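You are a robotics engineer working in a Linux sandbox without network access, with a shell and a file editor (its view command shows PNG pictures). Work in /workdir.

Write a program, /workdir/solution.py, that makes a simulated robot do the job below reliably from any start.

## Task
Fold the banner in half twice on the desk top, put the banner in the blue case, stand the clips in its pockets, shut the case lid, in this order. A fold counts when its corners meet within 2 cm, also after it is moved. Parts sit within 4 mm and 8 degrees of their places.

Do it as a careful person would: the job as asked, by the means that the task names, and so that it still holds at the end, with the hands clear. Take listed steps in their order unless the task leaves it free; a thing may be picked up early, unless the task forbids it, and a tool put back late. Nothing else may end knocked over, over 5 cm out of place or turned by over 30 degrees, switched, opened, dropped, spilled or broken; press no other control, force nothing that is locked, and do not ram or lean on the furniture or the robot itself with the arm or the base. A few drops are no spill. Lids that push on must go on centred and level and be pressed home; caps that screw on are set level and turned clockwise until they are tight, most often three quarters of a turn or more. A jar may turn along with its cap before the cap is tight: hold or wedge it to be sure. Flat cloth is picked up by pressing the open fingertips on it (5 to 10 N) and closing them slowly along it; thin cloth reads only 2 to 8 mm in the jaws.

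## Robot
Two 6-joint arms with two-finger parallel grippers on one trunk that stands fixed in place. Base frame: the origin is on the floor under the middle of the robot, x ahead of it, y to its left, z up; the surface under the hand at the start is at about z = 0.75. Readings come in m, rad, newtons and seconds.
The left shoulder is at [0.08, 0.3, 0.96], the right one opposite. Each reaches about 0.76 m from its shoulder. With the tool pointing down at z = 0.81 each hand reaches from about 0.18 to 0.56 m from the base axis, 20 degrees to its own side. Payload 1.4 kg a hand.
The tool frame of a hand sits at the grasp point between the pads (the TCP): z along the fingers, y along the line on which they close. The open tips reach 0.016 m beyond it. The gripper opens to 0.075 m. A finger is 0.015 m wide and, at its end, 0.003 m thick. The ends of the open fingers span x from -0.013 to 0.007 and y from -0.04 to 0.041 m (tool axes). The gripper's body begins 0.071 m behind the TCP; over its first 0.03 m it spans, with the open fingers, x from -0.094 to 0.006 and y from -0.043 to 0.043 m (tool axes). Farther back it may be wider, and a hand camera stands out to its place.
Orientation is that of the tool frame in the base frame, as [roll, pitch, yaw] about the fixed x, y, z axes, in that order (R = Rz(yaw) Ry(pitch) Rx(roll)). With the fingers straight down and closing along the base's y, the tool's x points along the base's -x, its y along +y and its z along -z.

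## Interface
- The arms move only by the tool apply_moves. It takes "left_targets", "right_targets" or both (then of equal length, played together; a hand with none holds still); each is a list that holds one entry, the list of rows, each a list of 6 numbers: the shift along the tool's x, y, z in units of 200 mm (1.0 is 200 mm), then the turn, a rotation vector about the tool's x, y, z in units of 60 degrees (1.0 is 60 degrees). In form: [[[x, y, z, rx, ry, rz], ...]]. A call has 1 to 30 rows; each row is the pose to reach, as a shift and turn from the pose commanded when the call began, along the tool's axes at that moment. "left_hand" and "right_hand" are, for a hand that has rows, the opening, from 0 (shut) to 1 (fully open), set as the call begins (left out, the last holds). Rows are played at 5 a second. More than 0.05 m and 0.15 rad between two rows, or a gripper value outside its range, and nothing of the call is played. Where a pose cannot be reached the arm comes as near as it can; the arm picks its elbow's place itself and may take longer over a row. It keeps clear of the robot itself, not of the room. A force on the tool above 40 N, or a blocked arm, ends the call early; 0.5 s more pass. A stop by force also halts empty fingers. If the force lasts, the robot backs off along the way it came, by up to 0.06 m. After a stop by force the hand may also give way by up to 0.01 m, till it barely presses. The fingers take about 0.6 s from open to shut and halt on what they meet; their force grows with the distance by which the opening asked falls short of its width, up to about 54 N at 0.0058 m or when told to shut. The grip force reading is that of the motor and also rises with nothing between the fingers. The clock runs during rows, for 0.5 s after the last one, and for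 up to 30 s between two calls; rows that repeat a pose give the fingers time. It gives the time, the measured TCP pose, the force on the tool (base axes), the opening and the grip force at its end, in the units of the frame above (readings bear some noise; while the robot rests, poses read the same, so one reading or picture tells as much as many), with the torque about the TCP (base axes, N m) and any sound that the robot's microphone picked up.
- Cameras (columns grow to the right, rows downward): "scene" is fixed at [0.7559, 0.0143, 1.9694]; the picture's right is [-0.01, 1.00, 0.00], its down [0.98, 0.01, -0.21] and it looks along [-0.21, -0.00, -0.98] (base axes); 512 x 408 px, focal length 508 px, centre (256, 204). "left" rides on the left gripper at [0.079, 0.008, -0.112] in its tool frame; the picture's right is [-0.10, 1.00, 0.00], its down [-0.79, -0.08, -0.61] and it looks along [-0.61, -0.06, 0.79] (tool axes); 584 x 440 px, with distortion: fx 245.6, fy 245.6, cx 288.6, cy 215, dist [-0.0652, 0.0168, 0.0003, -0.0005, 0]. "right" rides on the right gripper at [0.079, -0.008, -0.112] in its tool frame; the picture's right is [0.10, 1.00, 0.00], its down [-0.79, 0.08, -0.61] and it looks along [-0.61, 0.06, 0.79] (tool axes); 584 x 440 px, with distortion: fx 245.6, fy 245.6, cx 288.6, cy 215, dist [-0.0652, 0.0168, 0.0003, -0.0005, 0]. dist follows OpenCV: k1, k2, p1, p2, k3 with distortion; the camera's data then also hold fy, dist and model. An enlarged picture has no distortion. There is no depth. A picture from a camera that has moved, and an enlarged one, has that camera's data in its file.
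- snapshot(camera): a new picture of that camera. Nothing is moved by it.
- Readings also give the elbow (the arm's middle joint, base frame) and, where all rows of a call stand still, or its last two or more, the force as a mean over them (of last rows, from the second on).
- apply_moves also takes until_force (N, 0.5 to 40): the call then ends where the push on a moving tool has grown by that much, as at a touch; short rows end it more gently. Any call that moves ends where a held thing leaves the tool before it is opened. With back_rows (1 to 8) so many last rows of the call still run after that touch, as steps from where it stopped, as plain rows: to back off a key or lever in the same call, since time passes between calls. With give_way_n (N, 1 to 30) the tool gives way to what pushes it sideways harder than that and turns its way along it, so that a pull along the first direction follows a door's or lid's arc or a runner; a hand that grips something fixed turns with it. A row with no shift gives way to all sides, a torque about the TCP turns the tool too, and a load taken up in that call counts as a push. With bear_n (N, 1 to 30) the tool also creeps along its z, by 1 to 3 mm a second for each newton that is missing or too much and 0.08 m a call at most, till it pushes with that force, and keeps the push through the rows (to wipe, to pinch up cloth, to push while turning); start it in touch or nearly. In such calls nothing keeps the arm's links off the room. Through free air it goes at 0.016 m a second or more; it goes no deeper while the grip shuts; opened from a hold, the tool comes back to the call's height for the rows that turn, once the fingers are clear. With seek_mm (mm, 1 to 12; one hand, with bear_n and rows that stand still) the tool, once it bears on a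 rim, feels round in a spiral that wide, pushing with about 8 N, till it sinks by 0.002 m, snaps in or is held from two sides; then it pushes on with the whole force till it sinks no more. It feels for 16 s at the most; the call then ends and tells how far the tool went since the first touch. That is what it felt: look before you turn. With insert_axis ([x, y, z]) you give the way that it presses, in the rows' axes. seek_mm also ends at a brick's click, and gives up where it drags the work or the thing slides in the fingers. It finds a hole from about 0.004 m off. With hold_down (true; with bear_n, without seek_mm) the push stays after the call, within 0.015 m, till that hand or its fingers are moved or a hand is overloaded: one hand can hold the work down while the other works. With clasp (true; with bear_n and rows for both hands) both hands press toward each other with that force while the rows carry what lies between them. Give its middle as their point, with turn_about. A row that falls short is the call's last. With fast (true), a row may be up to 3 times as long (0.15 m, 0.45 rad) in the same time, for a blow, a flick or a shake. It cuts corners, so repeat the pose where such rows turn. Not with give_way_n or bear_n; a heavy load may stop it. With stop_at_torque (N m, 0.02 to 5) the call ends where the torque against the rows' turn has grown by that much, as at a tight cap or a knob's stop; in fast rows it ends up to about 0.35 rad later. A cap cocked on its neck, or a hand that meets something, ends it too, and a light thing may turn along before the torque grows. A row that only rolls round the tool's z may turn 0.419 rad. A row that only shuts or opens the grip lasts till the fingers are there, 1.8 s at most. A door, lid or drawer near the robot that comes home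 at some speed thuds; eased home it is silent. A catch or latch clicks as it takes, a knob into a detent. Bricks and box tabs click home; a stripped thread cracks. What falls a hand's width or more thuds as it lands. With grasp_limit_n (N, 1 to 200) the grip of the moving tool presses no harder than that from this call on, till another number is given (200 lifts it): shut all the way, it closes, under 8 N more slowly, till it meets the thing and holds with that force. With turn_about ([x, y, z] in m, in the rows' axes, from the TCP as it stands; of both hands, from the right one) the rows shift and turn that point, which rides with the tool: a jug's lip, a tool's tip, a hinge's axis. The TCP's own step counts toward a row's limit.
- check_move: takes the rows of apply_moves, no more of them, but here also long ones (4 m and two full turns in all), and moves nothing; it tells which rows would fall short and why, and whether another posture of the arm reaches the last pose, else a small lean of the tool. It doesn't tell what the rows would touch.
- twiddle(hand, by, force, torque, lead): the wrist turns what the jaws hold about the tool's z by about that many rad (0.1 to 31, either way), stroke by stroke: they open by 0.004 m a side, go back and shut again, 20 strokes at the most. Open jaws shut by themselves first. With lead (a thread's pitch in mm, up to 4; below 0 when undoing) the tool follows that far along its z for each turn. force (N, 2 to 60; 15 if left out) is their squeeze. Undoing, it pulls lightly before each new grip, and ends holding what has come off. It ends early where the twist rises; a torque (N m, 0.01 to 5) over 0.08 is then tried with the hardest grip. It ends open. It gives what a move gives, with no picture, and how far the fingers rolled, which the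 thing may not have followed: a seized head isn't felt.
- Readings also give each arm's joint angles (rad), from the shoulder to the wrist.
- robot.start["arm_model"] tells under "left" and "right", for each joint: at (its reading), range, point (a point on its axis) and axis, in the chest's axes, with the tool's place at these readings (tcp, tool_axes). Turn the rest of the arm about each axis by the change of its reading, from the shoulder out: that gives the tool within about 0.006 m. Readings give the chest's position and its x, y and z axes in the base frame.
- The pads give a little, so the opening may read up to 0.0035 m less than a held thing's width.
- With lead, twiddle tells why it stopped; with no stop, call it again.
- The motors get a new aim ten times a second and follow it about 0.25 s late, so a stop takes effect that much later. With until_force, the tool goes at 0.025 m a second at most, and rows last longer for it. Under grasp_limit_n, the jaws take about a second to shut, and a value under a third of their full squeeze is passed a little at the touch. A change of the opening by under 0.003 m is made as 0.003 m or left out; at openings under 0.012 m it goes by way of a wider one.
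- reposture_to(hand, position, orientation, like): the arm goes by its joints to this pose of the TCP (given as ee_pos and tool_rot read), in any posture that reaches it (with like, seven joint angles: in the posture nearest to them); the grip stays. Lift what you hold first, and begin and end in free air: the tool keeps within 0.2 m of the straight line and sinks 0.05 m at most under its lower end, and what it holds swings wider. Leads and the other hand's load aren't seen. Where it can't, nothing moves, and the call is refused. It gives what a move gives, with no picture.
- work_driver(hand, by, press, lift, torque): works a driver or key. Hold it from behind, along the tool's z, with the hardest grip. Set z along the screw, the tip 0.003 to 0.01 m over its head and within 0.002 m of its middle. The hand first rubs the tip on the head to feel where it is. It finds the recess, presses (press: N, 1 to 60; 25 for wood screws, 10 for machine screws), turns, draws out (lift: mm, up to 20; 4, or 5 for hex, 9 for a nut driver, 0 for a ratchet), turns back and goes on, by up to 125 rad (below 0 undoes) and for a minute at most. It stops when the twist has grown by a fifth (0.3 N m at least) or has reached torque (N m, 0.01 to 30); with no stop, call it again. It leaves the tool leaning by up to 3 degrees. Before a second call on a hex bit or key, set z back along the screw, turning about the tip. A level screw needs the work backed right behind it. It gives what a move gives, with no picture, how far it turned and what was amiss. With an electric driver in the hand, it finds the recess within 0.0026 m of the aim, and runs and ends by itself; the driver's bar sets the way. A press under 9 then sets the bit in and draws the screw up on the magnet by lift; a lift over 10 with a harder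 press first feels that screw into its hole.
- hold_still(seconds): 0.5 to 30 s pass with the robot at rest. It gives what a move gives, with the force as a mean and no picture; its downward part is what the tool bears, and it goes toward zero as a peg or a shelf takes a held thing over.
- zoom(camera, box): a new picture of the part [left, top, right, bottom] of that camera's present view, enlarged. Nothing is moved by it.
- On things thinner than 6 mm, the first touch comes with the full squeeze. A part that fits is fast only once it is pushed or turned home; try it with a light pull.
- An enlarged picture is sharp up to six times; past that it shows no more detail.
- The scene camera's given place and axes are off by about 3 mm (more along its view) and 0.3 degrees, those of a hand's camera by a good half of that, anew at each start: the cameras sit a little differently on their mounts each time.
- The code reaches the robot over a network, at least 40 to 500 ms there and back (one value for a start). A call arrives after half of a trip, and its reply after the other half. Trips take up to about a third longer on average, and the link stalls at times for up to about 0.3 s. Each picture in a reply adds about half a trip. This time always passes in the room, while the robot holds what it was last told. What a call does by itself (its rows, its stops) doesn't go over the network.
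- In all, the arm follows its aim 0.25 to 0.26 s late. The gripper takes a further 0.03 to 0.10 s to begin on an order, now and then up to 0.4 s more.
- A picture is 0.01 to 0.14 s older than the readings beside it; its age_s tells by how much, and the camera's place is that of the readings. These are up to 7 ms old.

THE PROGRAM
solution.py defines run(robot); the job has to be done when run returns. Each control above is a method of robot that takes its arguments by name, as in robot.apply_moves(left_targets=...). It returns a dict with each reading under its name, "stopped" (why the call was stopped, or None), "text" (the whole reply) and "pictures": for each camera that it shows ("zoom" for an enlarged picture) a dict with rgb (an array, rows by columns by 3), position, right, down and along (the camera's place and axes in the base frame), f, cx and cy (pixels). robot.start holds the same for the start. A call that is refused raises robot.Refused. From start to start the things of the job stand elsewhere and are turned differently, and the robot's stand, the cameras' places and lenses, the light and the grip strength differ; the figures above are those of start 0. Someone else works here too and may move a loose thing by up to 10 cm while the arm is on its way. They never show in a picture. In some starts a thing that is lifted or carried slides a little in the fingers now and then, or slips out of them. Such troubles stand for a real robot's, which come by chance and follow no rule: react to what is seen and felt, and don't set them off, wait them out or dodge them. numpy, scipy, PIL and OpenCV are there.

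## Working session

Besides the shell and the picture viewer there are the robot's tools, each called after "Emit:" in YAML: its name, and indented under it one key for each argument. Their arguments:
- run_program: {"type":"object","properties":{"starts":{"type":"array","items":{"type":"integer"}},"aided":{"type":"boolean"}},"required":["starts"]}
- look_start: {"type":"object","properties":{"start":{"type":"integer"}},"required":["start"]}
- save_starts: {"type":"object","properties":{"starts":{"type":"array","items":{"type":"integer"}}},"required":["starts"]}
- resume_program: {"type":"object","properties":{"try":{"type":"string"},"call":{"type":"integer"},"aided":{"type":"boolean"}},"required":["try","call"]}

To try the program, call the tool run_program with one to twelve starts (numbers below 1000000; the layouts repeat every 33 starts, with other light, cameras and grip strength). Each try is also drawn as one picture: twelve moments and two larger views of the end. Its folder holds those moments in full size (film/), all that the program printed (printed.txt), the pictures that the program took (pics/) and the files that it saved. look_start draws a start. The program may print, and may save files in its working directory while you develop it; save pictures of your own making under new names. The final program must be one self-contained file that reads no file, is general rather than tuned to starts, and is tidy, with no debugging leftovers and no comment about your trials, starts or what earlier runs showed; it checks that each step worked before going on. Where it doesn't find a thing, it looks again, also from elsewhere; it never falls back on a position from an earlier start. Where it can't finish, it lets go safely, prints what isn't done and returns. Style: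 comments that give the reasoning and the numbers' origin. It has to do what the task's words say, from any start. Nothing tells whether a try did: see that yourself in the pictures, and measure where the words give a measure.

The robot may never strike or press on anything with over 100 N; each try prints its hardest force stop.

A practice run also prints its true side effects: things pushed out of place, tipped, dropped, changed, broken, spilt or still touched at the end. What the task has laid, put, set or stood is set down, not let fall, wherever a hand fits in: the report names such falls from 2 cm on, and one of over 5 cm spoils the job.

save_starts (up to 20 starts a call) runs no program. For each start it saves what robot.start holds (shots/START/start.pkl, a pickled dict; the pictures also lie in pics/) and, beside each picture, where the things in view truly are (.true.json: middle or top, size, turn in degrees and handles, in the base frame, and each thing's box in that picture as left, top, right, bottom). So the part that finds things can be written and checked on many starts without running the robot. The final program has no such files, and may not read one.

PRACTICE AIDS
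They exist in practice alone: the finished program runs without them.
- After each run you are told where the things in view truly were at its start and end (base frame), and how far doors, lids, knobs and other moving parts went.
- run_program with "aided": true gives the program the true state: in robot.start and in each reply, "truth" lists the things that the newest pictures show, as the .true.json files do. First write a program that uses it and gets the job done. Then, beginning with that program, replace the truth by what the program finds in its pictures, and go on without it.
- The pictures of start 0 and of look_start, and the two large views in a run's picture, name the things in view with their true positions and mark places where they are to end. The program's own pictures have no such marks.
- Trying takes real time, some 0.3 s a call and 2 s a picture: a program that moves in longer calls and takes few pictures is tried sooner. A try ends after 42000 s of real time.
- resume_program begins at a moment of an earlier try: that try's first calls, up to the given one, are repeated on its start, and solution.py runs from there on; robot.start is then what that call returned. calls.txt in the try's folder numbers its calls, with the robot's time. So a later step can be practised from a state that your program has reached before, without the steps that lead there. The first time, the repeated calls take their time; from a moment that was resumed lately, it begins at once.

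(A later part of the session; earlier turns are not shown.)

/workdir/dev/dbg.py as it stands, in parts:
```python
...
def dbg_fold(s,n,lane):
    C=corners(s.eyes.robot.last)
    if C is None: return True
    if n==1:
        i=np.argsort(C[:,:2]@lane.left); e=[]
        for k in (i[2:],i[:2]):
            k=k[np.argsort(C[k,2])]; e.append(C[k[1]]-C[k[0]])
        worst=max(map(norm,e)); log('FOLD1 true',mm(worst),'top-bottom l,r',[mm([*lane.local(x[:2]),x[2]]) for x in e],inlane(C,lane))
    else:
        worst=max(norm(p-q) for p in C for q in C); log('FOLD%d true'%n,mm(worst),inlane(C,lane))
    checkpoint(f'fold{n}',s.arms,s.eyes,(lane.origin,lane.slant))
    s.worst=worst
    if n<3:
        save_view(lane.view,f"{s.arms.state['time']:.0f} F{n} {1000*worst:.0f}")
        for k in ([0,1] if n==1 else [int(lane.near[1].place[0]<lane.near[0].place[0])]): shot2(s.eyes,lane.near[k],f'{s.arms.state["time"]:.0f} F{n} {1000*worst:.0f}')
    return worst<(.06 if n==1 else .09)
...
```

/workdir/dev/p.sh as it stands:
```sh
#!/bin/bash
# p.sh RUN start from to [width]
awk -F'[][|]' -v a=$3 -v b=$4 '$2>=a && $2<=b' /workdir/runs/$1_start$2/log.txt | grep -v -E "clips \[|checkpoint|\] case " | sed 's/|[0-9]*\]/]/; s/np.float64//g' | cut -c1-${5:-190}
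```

```bash
cd /workdir; for s in 0 1 4 5 6 13 16 22 24 26 2; do echo "== $s"; grep -E "keel|shut \[|FOLD[123] true|  still|opened|risen|pinch l.*yaw -?[0-9]?[0-9] tilt.*askew 90" runs/046_start$s/log.txt | awk '/FOLD1 true/{p=($0~/True/)} p' | sed 's/|[0-9]*\]/]/; s/np.float64//g; s/top-bottom l,r//; s/ang 180//; s/askew 90//' | cut -c1-150; done 2>&1 | head -190
```

```text
== 0
[492.7] FOLD1 true 12 True  ['[1,-3,12]', '[-5,1,1]'] [[0,207,1],[1,204,13],[-1,-208,3],[4,-209,2]]
[513.5] pinch l [508,137]  yaw 0 tilt 0.0   press 1,0,-0 shut 6,-1,-1 up 1,3,21 gap 0.0022
[522.1]   keel ridge [[13,199,1],[14,196,13],[19,-195,3],[22,-196,2]] [0.0403, 0.04]
[536.7]    risen 15 [0,0,-1]
[543.0]    shut [0,0,-1] 0.0033
[543.0]   keel right [[0,182,1],[2,181,12],[19,-195,3],[22,-196,2]] [0.0403, 0.0033]
[559.6]    risen 6 [-1,0,-1]
[566.8]    shut [-4,-4,-1] 0.0022
[566.8]   keel left [[18,180,1],[21,179,13],[21,-194,3],[24,-195,2]] [0.0022, 0.0033]
[579.3]    still [[0,-35,-206],[-15,-34,-203],[7,-45,-206],[3,-38,-209]] span 110
[608.0]    opened 21 [[5,-55,2],[6,-51,14],[10,-67,1],[4,-61,1]]
[614.6]    risen 13 [-1,1,0]
[617.3]    shut [0,1,0] 0.0026
[635.1] FOLD3 true 21 () [[-1,-68,7],[1,-63,19],[-2,-78,5],[-2,-75,6]]
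== 1
[302.4] FOLD1 true 4 True  ['[2,2,0]', '[-3,-2,1]'] [[1,212,1],[-1,210,1],[-1,-205,2],[2,-203,1]]
[321.4] pinch l [499,106]  yaw -0 tilt 0.0   press -1,1,3 shut 7,-0,2 up -1,4,18 gap 0.0018
[328.1]   keel ridge [[17,202,1],[15,199,1],[26,-192,1],[28,-196,1]] [0.0398, 0.0402]
[338.6]    risen 12 [-1,-1,-1]
[343.5]    shut [0,-1,-1] 0.0019
[343.5]   keel miss [[17,202,2],[2,187,1],[26,-192,1],[28,-196,1]] [0.0398, 0.0019]
[344.9]    risen 10 [0,-1,1]
[349.3]    shut [0,-1,1] 0.0019
[349.3]   keel miss [[17,202,2],[2,187,1],[26,-192,1],[28,-196,1]] [0.0398, 0.0019]
[353.0]    risen 8 [0,2,0]
[358.5]    shut [0,1,0] 0.0021
[358.5]   keel miss [[17,203,2],[-23,162,1],[2,-173,1],[26,-194,2]] [0.0398, 0.0021]
[358.5]   keel right [[17,203,2],[-23,162,1],[2,-173,1],[26,-194,2]] [0.0398, 0.0021]
[512.2] pinch l [435,344]  yaw 75 tilt 0.0   press 0,0,0 shut 1,1,-0 up -1,-0,26 gap 0.0019
[552.2] pinch l [354,317]  yaw 92 tilt 0.0   press -3,-1,-1 shut -2,-6,-1 up 2,-1,27 gap 0.0021
[592.6] pinch l [440,348]  yaw 88 tilt 0.0   press -1,1,-0 shut 2,-0,-0 up 1,-2,26 gap 0.0019
[598.5]    still [[0,215,-126],[18,213,-126],[7,-201,-138],[-5,-198,-133]] span 378
[610.4] FOLD1 true 12 True  ['[-3,0,3]', '[2,7,9]'] [[2,212,4],[5,212,1],[2,-205,1],[4,-198,10]]
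[629.8] pinch l [498,107]  yaw -0 tilt 0.0   press -1,-1,3 shut 8,-2,2 up 2,-0,22 gap 0.0
[641.4] pinch l [498,107]  yaw -0 tilt 0.0   press 1,-1,3 shut 1,-2,3 up 3,1,18 gap 0.0018
[649.9]   keel ridge [[42,196,3],[43,196,1],[48,-197,1],[50,-190,10]] [0.0398, 0.0402]
[660.7]    risen 12 [-2,-2,-2]
[666.2]    shut [-2,0,0] 0.0029
[666.2]   keel right [[27,186,4],[28,186,1],[34,-188,1],[31,-170,11]] [0.0398, 0.0029]
[676.5]    risen 8 [-1,0,-2]
[681.3]    shut [0,1,2] 0.0018
[681.3]   keel left [[31,185,4],[32,185,1],[34,-188,1],[31,-171,11]] [0.0018, 0.0029]
[691.8]    still [[-20,-19,-195],[-1,-7,-201],[-2,-35,-208],[17,-57,-182]] span 117
[714.3]    opened 50 [[4,-48,4],[4,-40,2],[2,-66,1],[29,-84,1]]
[719.7]    risen 10 [0,0,0]
[721.8]    shut [1,1,0] 0.0029
[736.7] FOLD3 true 40 () [[8,-62,9],[-6,-48,6],[-4,-70,5],[20,-79,5]]
== 4
== 5
[495.1] FOLD1 true 15 True  ['[2,-9,12]', '[-3,-1,1]'] [[7,211,1],[9,202,13],[5,-208,2],[8,-207,1]]
[514.5] pinch l [503,19]  yaw 1 tilt 0.1   press 2,-1,4 shut -2,4,3 up 2,4,24 gap 0.002
[524.1]   keel ridge [[28,198,1],[29,189,13],[23,-195,3],[25,-196,1]] [0.0401, 0.0401]
[539.1]    risen 8 [-2,1,0]
[545.7]    shut [1,0,0] 0.0031
[545.7]   keel right [[13,185,1],[16,176,12],[22,-195,3],[24,-195,1]] [0.0401, 0.0031]
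[560.3]    risen 9 [-1,0,2]
[566.8]    shut [-1,-2,4] 0.002
[566.8]   keel left [[13,185,1],[16,176,13],[21,-194,3],[23,-194,1]] [0.002, 0.0031]
[578.7]    still [[7,-64,-207],[-2,-67,-196],[19,-55,-200],[7,-58,-207]] span 112
[604.3]    opened 15 [[10,-69,2],[18,-65,14],[21,-63,1],[12,-60,1]]
[612.9]    risen 6 [0,3,0]
[615.7]    shut [1,2,0] 0.0031
[634.7] FOLD3 true 17 () [[-2,-68,6],[7,-62,19],[8,-64,5],[-1,-62,5]]
== 6
[675.2] FOLD1 true 22 True  ['[-8,-19,10]', '[-3,19,9]'] [[16,209,3],[8,190,13],[2,-218,1],[-1,-199,10]]
[700.3] pinch l [520,163]  yaw -3 tilt 0.0   press 0,0,-2 shut -1,1,-2 up 0,-1,21 gap 0.0
[714.4] pinch l [520,163]  yaw -3 tilt 0.0   press -1,0,-1 shut -2,1,-2 up -1,-2,19 gap 0.0019
[724.4]   keel ridge [[65,184,5],[52,168,13],[59,-194,1],[52,-177,10]] [0.0398, 0.0401]
[734.5]    risen 17 [0,0,0]
[744.4]    shut [1,0,1] 0.0118
[744.4]   keel miss [[48,178,2],[45,178,1],[59,-194,1],[51,-177,10]] [0.0398, 0.0118]
[749.7]    risen 21 [1,-1,-1]
[756.9]    shut [-1,-2,-2] 0.0026
[756.9]   keel right [[45,175,2],[42,176,2],[44,-180,1],[34,-158,10]] [0.0398, 0.0026]
[770.3]    risen 6 [1,-1,0]
[777.9]    shut [4,1,4] 0.0013
[777.9]   keel left [[45,175,2],[43,175,2],[44,-180,1],[34,-158,10]] [0.0013, 0.0026]
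[789.2]    still [[-25,-96,-196],[-26,-63,-209],[23,-3,-199],[29,-34,-174]] span 116
== 13
[454.6] FOLD1 true 11 True  ['[0,-2,8]', '[-1,11,0]'] [[-5,207,9],[-5,209,1],[-3,-207,1],[-4,-196,1]]
[471.1] pinch l [498,244]  yaw 0 tilt 0.0   press 2,1,5 shut -6,1,5 up 0,-1,21 gap 0.0014
[479.1]   keel ridge [[11,197,8],[10,199,1],[20,-198,1],[19,-187,2]] [0.0394, 0.0401]
[494.7]    risen 14 [0,-1,-1]
[500.9]    shut [1,0,4] 0.002
[500.9]   keel miss [[3,187,7],[3,191,1],[11,-185,1],[13,-180,2]] [0.0394, 0.002]
[506.3]    risen 12 [1,0,0]
[513.8]    shut [-1,2,0] 0.0024
[513.8]   keel miss [[3,187,7],[3,191,1],[12,-189,1],[15,-184,2]] [0.0394, 0.0024]
[518.8]    risen 10 [1,-1,0]
[524.7]    shut [2,1,3] 0.0027
[524.7]   keel right [[4,190,7],[4,194,1],[8,-188,1],[11,-184,2]] [0.0394, 0.0027]
[537.4]    risen 11 [-1,0,-1]
[545.0]    shut [0,0,2] 0.002
[545.0]   keel left [[3,191,8],[3,195,1],[21,-183,1],[23,-179,2]] [0.002, 0.0031]
[555.5]    still [[-4,-74,-198],[10,-66,-206],[-12,-28,-206],[-7,-26,-185]] span 112
[582.1]    opened 56 [[1,-98,8],[-3,-97,1],[0,-45,1],[14,-43,1]]
[590.2]    risen 12 [1,0,0]
[592.8]    shut [0,0,0] 0.0024
[592.8]   keel miss [[-19,176,8],[-19,182,1],[32,187,1],[34,175,1]] [0.0405, 0.0024]
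[596.3]    risen 10 [-1,1,-1]
[599.0]    shut [-1,1,0] 0.0027
[615.5] FOLD3 true 40 () [[10,-94,11],[5,-94,5],[-6,-59,5],[-4,-57,5]]
== 16
[330.6] FOLD1 true 14 True  ['[1,-12,7]', '[-1,-5,1]'] [[15,214,1],[15,202,8],[17,-210,2],[18,-205,1]]
[346.1] pinch l [506,-30]  yaw 2 tilt 0.3   press 1,2,5 shut 2,9,4 up -1,3,24 gap 0.0021
[353.7]   keel ridge [[44,200,1],[44,188,9],[25,-203,2],[25,-198,1]] [0.0402, 0.0402]
[365.9]    risen 6 [0,-1,0]
[373.8]    shut [1,-1,1] 0.0018
[373.8]   keel miss [[47,205,1],[33,178,8],[22,-201,2],[26,-200,1]] [0.0402, 0.0018]
[378.1]    risen 4 [1,0,1]
[383.0]    shut [0,0,0] 0.0018
[383.0]   keel miss [[47,205,1],[32,177,8],[21,-201,2],[26,-200,1]] [0.0402, 0.0018]
[384.3]    risen 2 [0,1,1]
[389.8]    shut [1,1,1] 0.0018
[389.8]   keel miss [[49,212,1],[29,178,8],[19,-197,2],[23,-197,1]] [0.0402, 0.0018]
[389.8]   keel right [[49,212,1],[29,178,8],[19,-197,2],[23,-197,1]] [0.0402, 0.0018]
[594.6] pinch l [335,141]  yaw -79 tilt 0.0   press -1,0,1 shut -6,-1,1 up -5,4,26 gap 0.0021
[635.6] pinch l [339,150]  yaw -85 tilt 0.0   press 1,-1,1 shut -4,-2,1 up -4,2,25 gap 0.0021
[675.2] pinch l [347,169]  yaw -89 tilt 0.0   press -1,0,1 shut 0,3,0 up 2,-0,26 gap 0.0021
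[731.9] pinch l [343,160]  yaw -88 tilt 0.0   press 1,-1,1 shut 1,1,1 up 3,-2,28 gap 0.0021
[776.3] pinch l [445,168]  yaw -89 tilt 0.0   press -2,2,2 shut -4,-1,1 up -2,2,25 gap 0.0021
[782.7]    still [[2,210,-126],[16,206,-123],[46,-202,-132],[36,-201,-134]] span 374
[794.3] FOLD1 true 6 True  ['[-4,3,3]', '[-3,3,0]'] [[13,211,10],[17,208,7],[20,-208,1],[17,-205,1]]
== 22
== 24
== 26
[488.0] FOLD1 true 13 True  ['[2,3,0]', '[-5,1,12]'] [[1,216,3],[-1,213,3],[-2,-198,13],[3,-199,1]]
[501.3] pinch l [510,170]  yaw -1 tilt 0.0   press -2,-1,-3 shut 5,-2,-3 up 2,1,20 gap 0.0017
[507.9]   keel ridge [[17,208,3],[16,205,3],[2,-196,13],[6,-198,1]] [0.0397, 0.04]
[520.0]    risen 7 [0,0,-1]
[525.2]    shut [0,1,-1] 0.0038
[525.2]   keel right [[6,194,3],[5,191,3],[-5,-186,13],[-2,-188,1]] [0.0397, 0.0038]
[537.2]    risen 3 [1,1,2]
[543.8]    shut [1,-1,2] 0.0017
[543.8]   keel left [[7,193,3],[6,190,3],[-6,-185,13],[-2,-188,1]] [0.0017, 0.0038]
[553.8]    still [[-14,-67,-202],[-24,-67,-197],[-6,-73,-199],[-13,-71,-202]] span 118
[578.5]    opened 14 [[-3,-76,4],[-2,-72,5],[4,-84,1],[1,-81,3]]
[581.2] FOLD2 true 14 True [[-9,-69,4],[-8,-65,4],[-3,-78,1],[-5,-75,3]]
[585.6]    risen 5 [-1,-1,-2]
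[587.6]    shut [-1,-1,-1] 0.0029
[602.2] FOLD3 true 17 () [[-5,-67,8],[-7,-58,7],[-5,-75,5],[-5,-73,7]]
== 2
```

```bash
cd /workdir; CROP=190,120,390,260 python3 dev/hp.py 046 4 460 1:right:338:344 16:right:365:374 0:right:536:543.1 5:right:539:546 26:right:519:526 13:right:494:501 1:right:660:667 6:right:734:745| tail -1; python3 - <<'EOF'
import cv2,numpy as np
i=cv2.imread('/workdir/v/a.png'); H=460*9//10
cv2.imwrite('/workdir/v/a.png',np.vstack([i[k:k+322] for k in range(0,len(i),H)]))
EOF
```

```text
16
```

View /workdir/v/a.png

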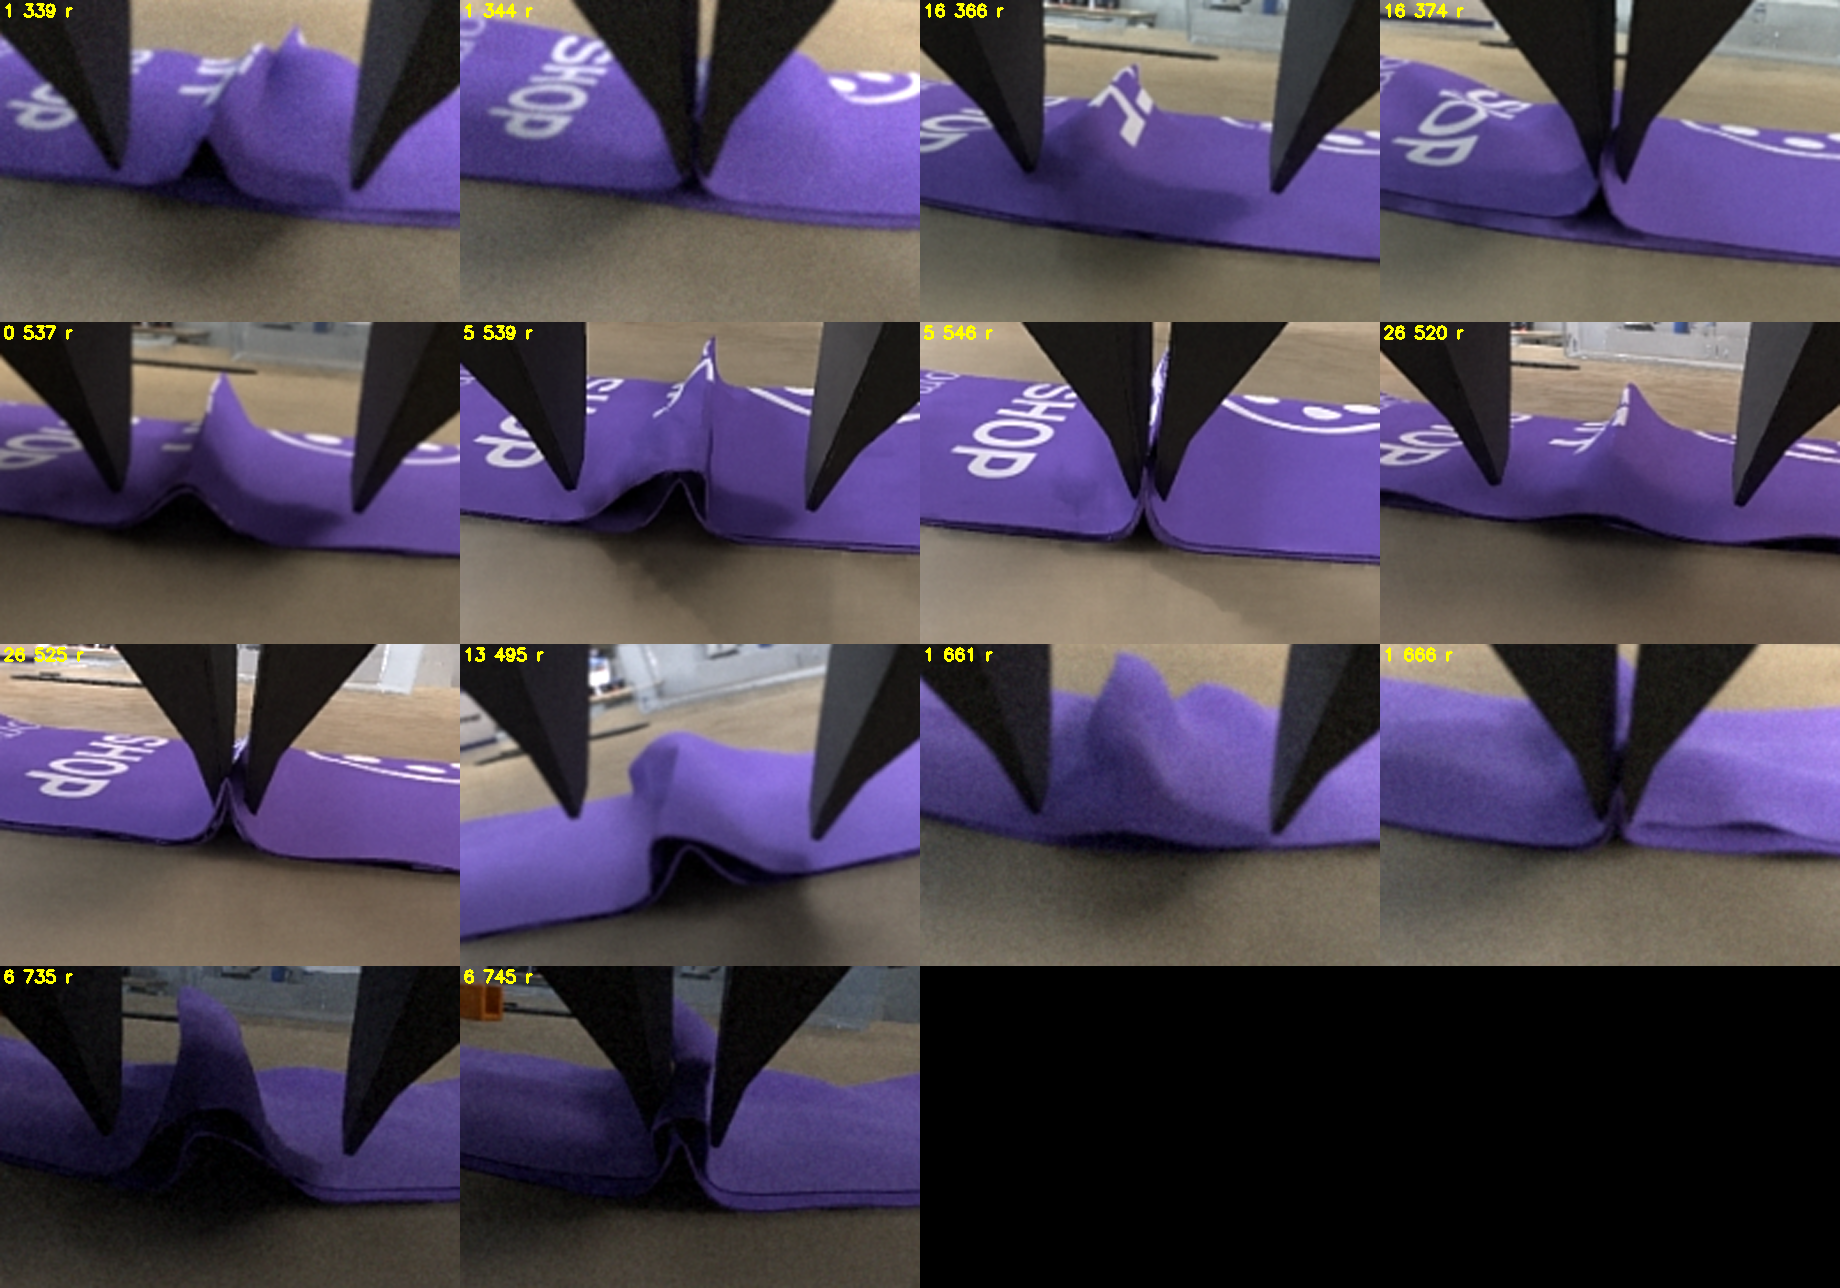

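```bash
cd /workdir; grep -n -E "TEXT|STOP" runs/046_start2/log.txt | cut -c1-420 | head -8; grep -E "plan|FOLD" runs/046_start2/log.txt | cut -c1-160; echo; dev/p.sh 046 24 340 380 260; cat runs/046_start24/printed.txt; tail -3 runs/046_start24/calls.txt | cut -c1-300; echo; grep -h -E "STOP.*FORCE" runs/046_start*/log.txt | cut -c1-260; dev/p.sh 046 0 635 800 130 | grep -v -E "true|seat|case from"
```

```text
17:[61.3|262] STOP row 1 (left hand): FORCE 40 N (the readings are from after the stop) ([0.2843, 0.2022, 0.7672], [-0.5, -0.7, 2.1], [0.42, 0.5, 0.0, 2.17, 0.58, 1.58, 0.03], 1, [0.0, 0.0, 0.0, 0.0, 0.0, 0.0])
22:[82.8|394] STOP row 1 (left hand): the held thing left the tool
27:[121.2|812] STOP row 1 (right hand): the held thing left the tool
39:[208.7|1661] STOP row 1 (left hand): the held thing left the tool
40:[210.7|1688] STOP row 1 (left hand): the held thing left the tool
72:[396.1|3488] STOP row 1 (left hand): the held thing left the tool
73:[398.3|3521] STOP row 1 (left hand): the held thing left the tool
84:[446.0|3988] STOP row 1 (left hand): the held thing left the tool
[486.5|4379] plan ([('[403,350]', 93, 0), ('[429,-61]', 93, 0)], '[350,152]') 1.4
[531.0|4689] FOLD1 not laid
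[761.8|6756] plan ([('[399,362]', 91, 0), ('[411,-49]', 92, 0)], '[350,152]') 1.4

[341.4]    single ['[8,11,40,36]']
[344.4] trailing r exp [360,67] off [-45,103] from holder 248 1.8
[357.1] pinch r [315,170] ang 135 yaw 176 tilt -0.2 askew 0  press 2,4,8 shut 35,-8,9 up 24,-0,19 gap 0.0028
Stopped, as row 12 steps farther than a row can; nothing moved. Not done: fold the banner twice and put it in the case; stand the clips in the pockets; shut the lid.
257 366.6 s apply_moves
258 370.3 s apply_moves
259 371.1 s reposture_to

[57.4|188] STOP row 3 (left hand): FORCE 40 N (the readings are from after the stop) ([0.5514, 0.3591, 0.7665], [-7.7, -0.5, -4.5], [-0.12, 1.34, 0.0, 0.52, 1.24, 1.57, 0.04], 3, [-0.01, -0.04, 0.09, 0.0, 0.02, 0.01])
[710.1|5547] STOP row 3 (left hand): FORCE 40 N (the readings are from after the stop) ([0.4591, 0.1517, 0.7685], [0.9, -0.8, 1.4], [0.44, 0.87, 0.0, 1.44, 0.82, 1.56, -1.06], 3, [0.02, 0.09, 0.15, -0.02, -0.01, -0.01])
[61.3|262] STOP row 1 (left hand): FORCE 40 N (the readings are from after the stop) ([0.2843, 0.2022, 0.7672], [-0.5, -0.7, 2.1], [0.42, 0.5, 0.0, 2.17, 0.58, 1.58, 0.03], 1, [0.0, 0.0, 0.0, 0.0, 0.0, 0.0])
[164.8|1055] STOP row 3 (left hand): FORCE 40 N (the readings are from after the stop) ([0.3415, 0.3402, 0.7665], [-0.6, 0.3, 1.9], [-0.28, 0.46, 0.0, 2.21, 0.44, 1.54, 0.92], 3, [-0.04, -0.01, 0.16, 0.0, -0.0, 0.0])
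[189.0|1189] STOP row 3 (left hand): FORCE 40 N (the readings are from after the stop) ([0.3884, 0.0425, 0.7684], [0.0, -0.2, 0.8], [0.76, 0.82, 0.0, 1.54, 0.73, 1.58, -0.96], 3, [0.03, 0.02, 0.17, 0.0, -0.0, -0.01])
[635.1] STOWED x [-44,112] y [-101,111] rim [118,118] size [155,209]
[635.1] sheet [468,-210] -1.53 w 155 d [208,208,206,208,207] ext [209,155] corners [('3', 88), ('3', 89)] A 0.03
[635.1]   ban stowed [[400,-211,7],[405,-213,19],[390,-211,5],[393,-211,6]] 0.27 20 [13,21,3,7]
[635.1] clips at case [] []
[640.8] sight l [3,5] 33 foot -1 0.99
[644.3] pick l [304,467] yaw 33 tilt 0.0 twist 0.0 off [0,-1,-1]
[646.2] gap 0.0244
[653.3] put l [313,32] off [-5,-2,-1] [-0.7, -0.1, 6.4]
[663.0] sight r [-5,3] 58 foot 5 0.99
[666.2] pick r [308,35] yaw 58 tilt 0 twist 3.1 off [0,-1,1]
[668.1] gap 0.0244
[688.9]   in [1,1,-1] [3.8, 0.3, -0.7]
[694.9] clips at case [0.09] []
[699.9] sight l [4,1] 117 foot -1 0.99
[703.5] pick l [378,465] yaw -63 tilt 0.0 twist 3.1 off [-1,0,0]
[705.4] gap 0.0242
[710.5] put l [313,32] off [-5,0,-1] [-1.3, -0.1, 6.8]
[721.0] sight r [-7,5] 58 foot 5 0.99
[724.3] pick r [306,37] yaw 58 tilt 0 twist 0.0 off [-1,1,1]
[726.1] gap 0.0244
[747.2]   in [1,1,-1] [2.2, -1.3, -0.6]
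[753.2] clips at case [0.03, 0.09] []
[757.5] sight l [11,-7] 153 foot 24 0.27
[760.5] clips at case [0.03, 0.09] []
[764.9] sight l [7,-7] 152 foot 24 0.28
[767.8] clips at case [0.03, 0.09] []
[772.2] sight l [2,-7] 155 foot 18 0.23
[775.2] clips at case [0.03, 0.09] []
[779.6] sight l [10,-7] 153 foot 24 0.31
[782.6] clips at case [0.03, 0.09] []
[787.0] sight l [8,-7] 153 foot 24 0.3
[790.0] clips at case [0.03, 0.09] []
[794.3] sight l [14,-5] 157 foot 24 0.3
[797.3] clips at case [0.03, 0.09] []
[797.3] TIME UP
```

```bash
cd /workdir; grep -n -i -B2 -A16 "def stroke\|def open_corner\|def iron\|def smooth" dev/e21.py dev/e22.py src_v4/*.py src_v5/*.py 2>/dev/null | cut -c1-200 | head -70
```

```text
dev/e21.py-8-    C=both('start')
dev/e21.py-9-    H=lambda p,z:fingertips_at('right',at(p,z),tool(0.6,0.3))
dev/e21.py:10:    def stroke(start,end,hold,tag,look=True):
dev/e21.py-11-        o=outward('left',end); P=lambda p,z:fingertips_at('left',at(p,z),tool(o,0.6))
dev/e21.py-12-        c.travel({'left':P(start,0.03),'right':H(hold,0.03)},{'left':0,'right':0.05},0.08)
dev/e21.py-13-        a.follow({'left':[P(start,-0.015)],'right':[H(hold,-0.025)]},0.07)
dev/e21.py-14-        a.go('left',P(end,-0.012),speed=0.07); a.go('left',P(end,0.04),speed=0.1); a.go('right',H(hold,0.04),speed=0.1)
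dev/e21.py-15-        D=shot(e,'left',at(end,0)-0.03*np.append(unit(end-start),0),60,tag+' hand')
dev/e21.py-16-        c.park(); return shot(e,'scene',D[3],0.06,tag)
dev/e21.py-17-    out=unit(np.array([1.0,0.9]))
dev/e21.py-18-    C=stroke(C[3][:2]-0.035*out,C[3][:2]+0.09*out,[0.52,0.0],'diag')
dev/e21.py-19-    al=unit((C[3]-C[2])[:2]); inn=across(al)
dev/e21.py-20-    C=stroke(C[3][:2]-0.08*al+0.012*inn,C[3][:2]+0.06*al+0.012*inn,C[2][:2]+0.05*al+0.09*inn,'along')
dev/e21.py-21-    C=stroke(C[3][:2]-0.05*out,C[3][:2]+0.06*out,[0.52,0.0],'diag2')
dev/e21.py-22-    e.banner()
--
src_v5/55_spread.py-190-        return (dbg_kind(self, tips, view) or self.best_pair([tips], ON_TIP)) if LONG - 0.1 < apart < LONG + 0.02 and view.area > 0.55 * LONG * SHORT else None
src_v5/55_spread.py-191-
src_v5/55_spread.py:192:    def stroke(self, strokes):
src_v5/55_spread.py-193-        """A pinch in reverse: the inner fingertip holds the cloth down while the outer one slides out over its edge."""
src_v5/55_spread.py-194-        self.park([hand for hand in HANDS if hand not in [stroke.hand for stroke in strokes]])
src_v5/55_spread.py-195-        stopped = (self.travel({p.hand: p.pose(0.045, shut=1) for p in strokes}, {p.hand: 0 for p in strokes}, 0.1, wait=1)
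src_v5/55_spread.py-196-                   or self.press(strokes, 0.014, 1.0) or self.slide_fingers(strokes, (0.75, 0.5, 0.25, 0)))
src_v5/55_spread.py-197-        self.arms.follow({p.hand: [raised(self.arms.aim[p.hand], 0.06)] for p in strokes}, 0.15)
src_v5/55_spread.py-198-        return stopped
src_v5/55_spread.py-199-
src_v5/55_spread.py:200:    def smooth(self, sheet):
src_v5/55_spread.py-201-        """Stroke out the corners, and the places of the far edge, that are curled up or folded over."""
src_v5/55_spread.py-202-        def short_of(tip):
src_v5/55_spread.py-203-            # What is folded over reaches as far in as it is lacking; the stroke starts before that.
src_v5/55_spread.py-204-            lack = sheet.view.lack(tip.place)
src_v5/55_spread.py-205-            tip.place = tip.place + np.clip(2 * lack - 0.053, -0.008, 0.035) * tip.inward
src_v5/55_spread.py-206-            return lack > 0.006
src_v5/55_spread.py-207-
src_v5/55_spread.py-208-        rows = [sheet.corners(SHORT, LONG), [sheet.ends(SHORT, side * LONG / 6)[0] for side in (1, -1)], sheet.corners(0, LONG)]
src_v5/55_spread.py-209-        for tips in rows:
src_v5/55_spread.py-210-            tips = list(filter(short_of, tips))
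src_v5/55_spread.py-211-            both = len(tips) == 2 and self.best_pair([tips], FULL_GAP, STROKE, -1)
src_v5/55_spread.py-212-            singles = [[choice for hand in HANDS for choice in self.pinch_choices(hand, tip, FULL_GAP, STROKE, -1)[:1]] for tip in tips]
src_v5/55_spread.py-213-            for strokes in [both] if both else [[min(choices, key=lambda choice: choice.cost)] for choices in singles if choices]:
src_v5/55_spread.py-214-                log('stroke', [(p.hand[0], mm(p.tip.place), round(np.degrees(p.yaw)), p.tilt) for p in strokes])
src_v5/55_spread.py-215-                self.stroke(strokes)
src_v5/55_spread.py-216-
```

```bash
cd /workdir; wc -l src/*.py; ls dev | head -100
```

```text
   407 src/10_motion.py
   109 src/20_pictures.py
   132 src/25_fitting.py
    72 src/27_models.py
   174 src/30_bannerview.py
    62 src/35_clipview.py
   170 src/40_eyes.py
   122 src/45_calibration.py
    98 src/48_crew.py
   302 src/50_cloth.py
   256 src/55_spread.py
   232 src/60_fold.py
    92 src/65_stow.py
   266 src/70_clips.py
   106 src/80_lid.py
    31 src/90_run.py
  2631 total
am.py
b.sh
base0.py
c1.py
c2.py
c3.py
c4.py
c5.py
cm.py
cm2.py
cm3.py
colstat.py
dbg.py
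e1.py
e10.py
e11.py
e12.py
e13.py
e14.py
e15.py
e16.py
e17.py
e18.py
e19.py
e2.py
e20.py
e21.py
e22.py
e23.py
e24.py
e25.tpl
e26.py
e27.tpl
e3.py
e4.py
e5.py
e6.py
e7.py
e8.py
e9.py
evar.py
feas1.py
feas2.py
heaps.py
hp.py
k1.py
k10.py
k11.py
k12.py
k13.py
k2.py
k3.py
k4.py
k5.py
k6.py
k7.py
k8.py
k9.py
kfit.py
last.sh
lib.py
mock.py
p.sh
pics.sh
plans.py
poseerr.py
pp.py
ps.py
r.sh
sheet.py
shots.py
t1.py
t10.py
t11.py
t12.py
t2.py
t3.py
t4.py
t5.py
t6.py
t7.py
t8.py
t9.py
tv.py
v.sh
views.py
views.sh
```

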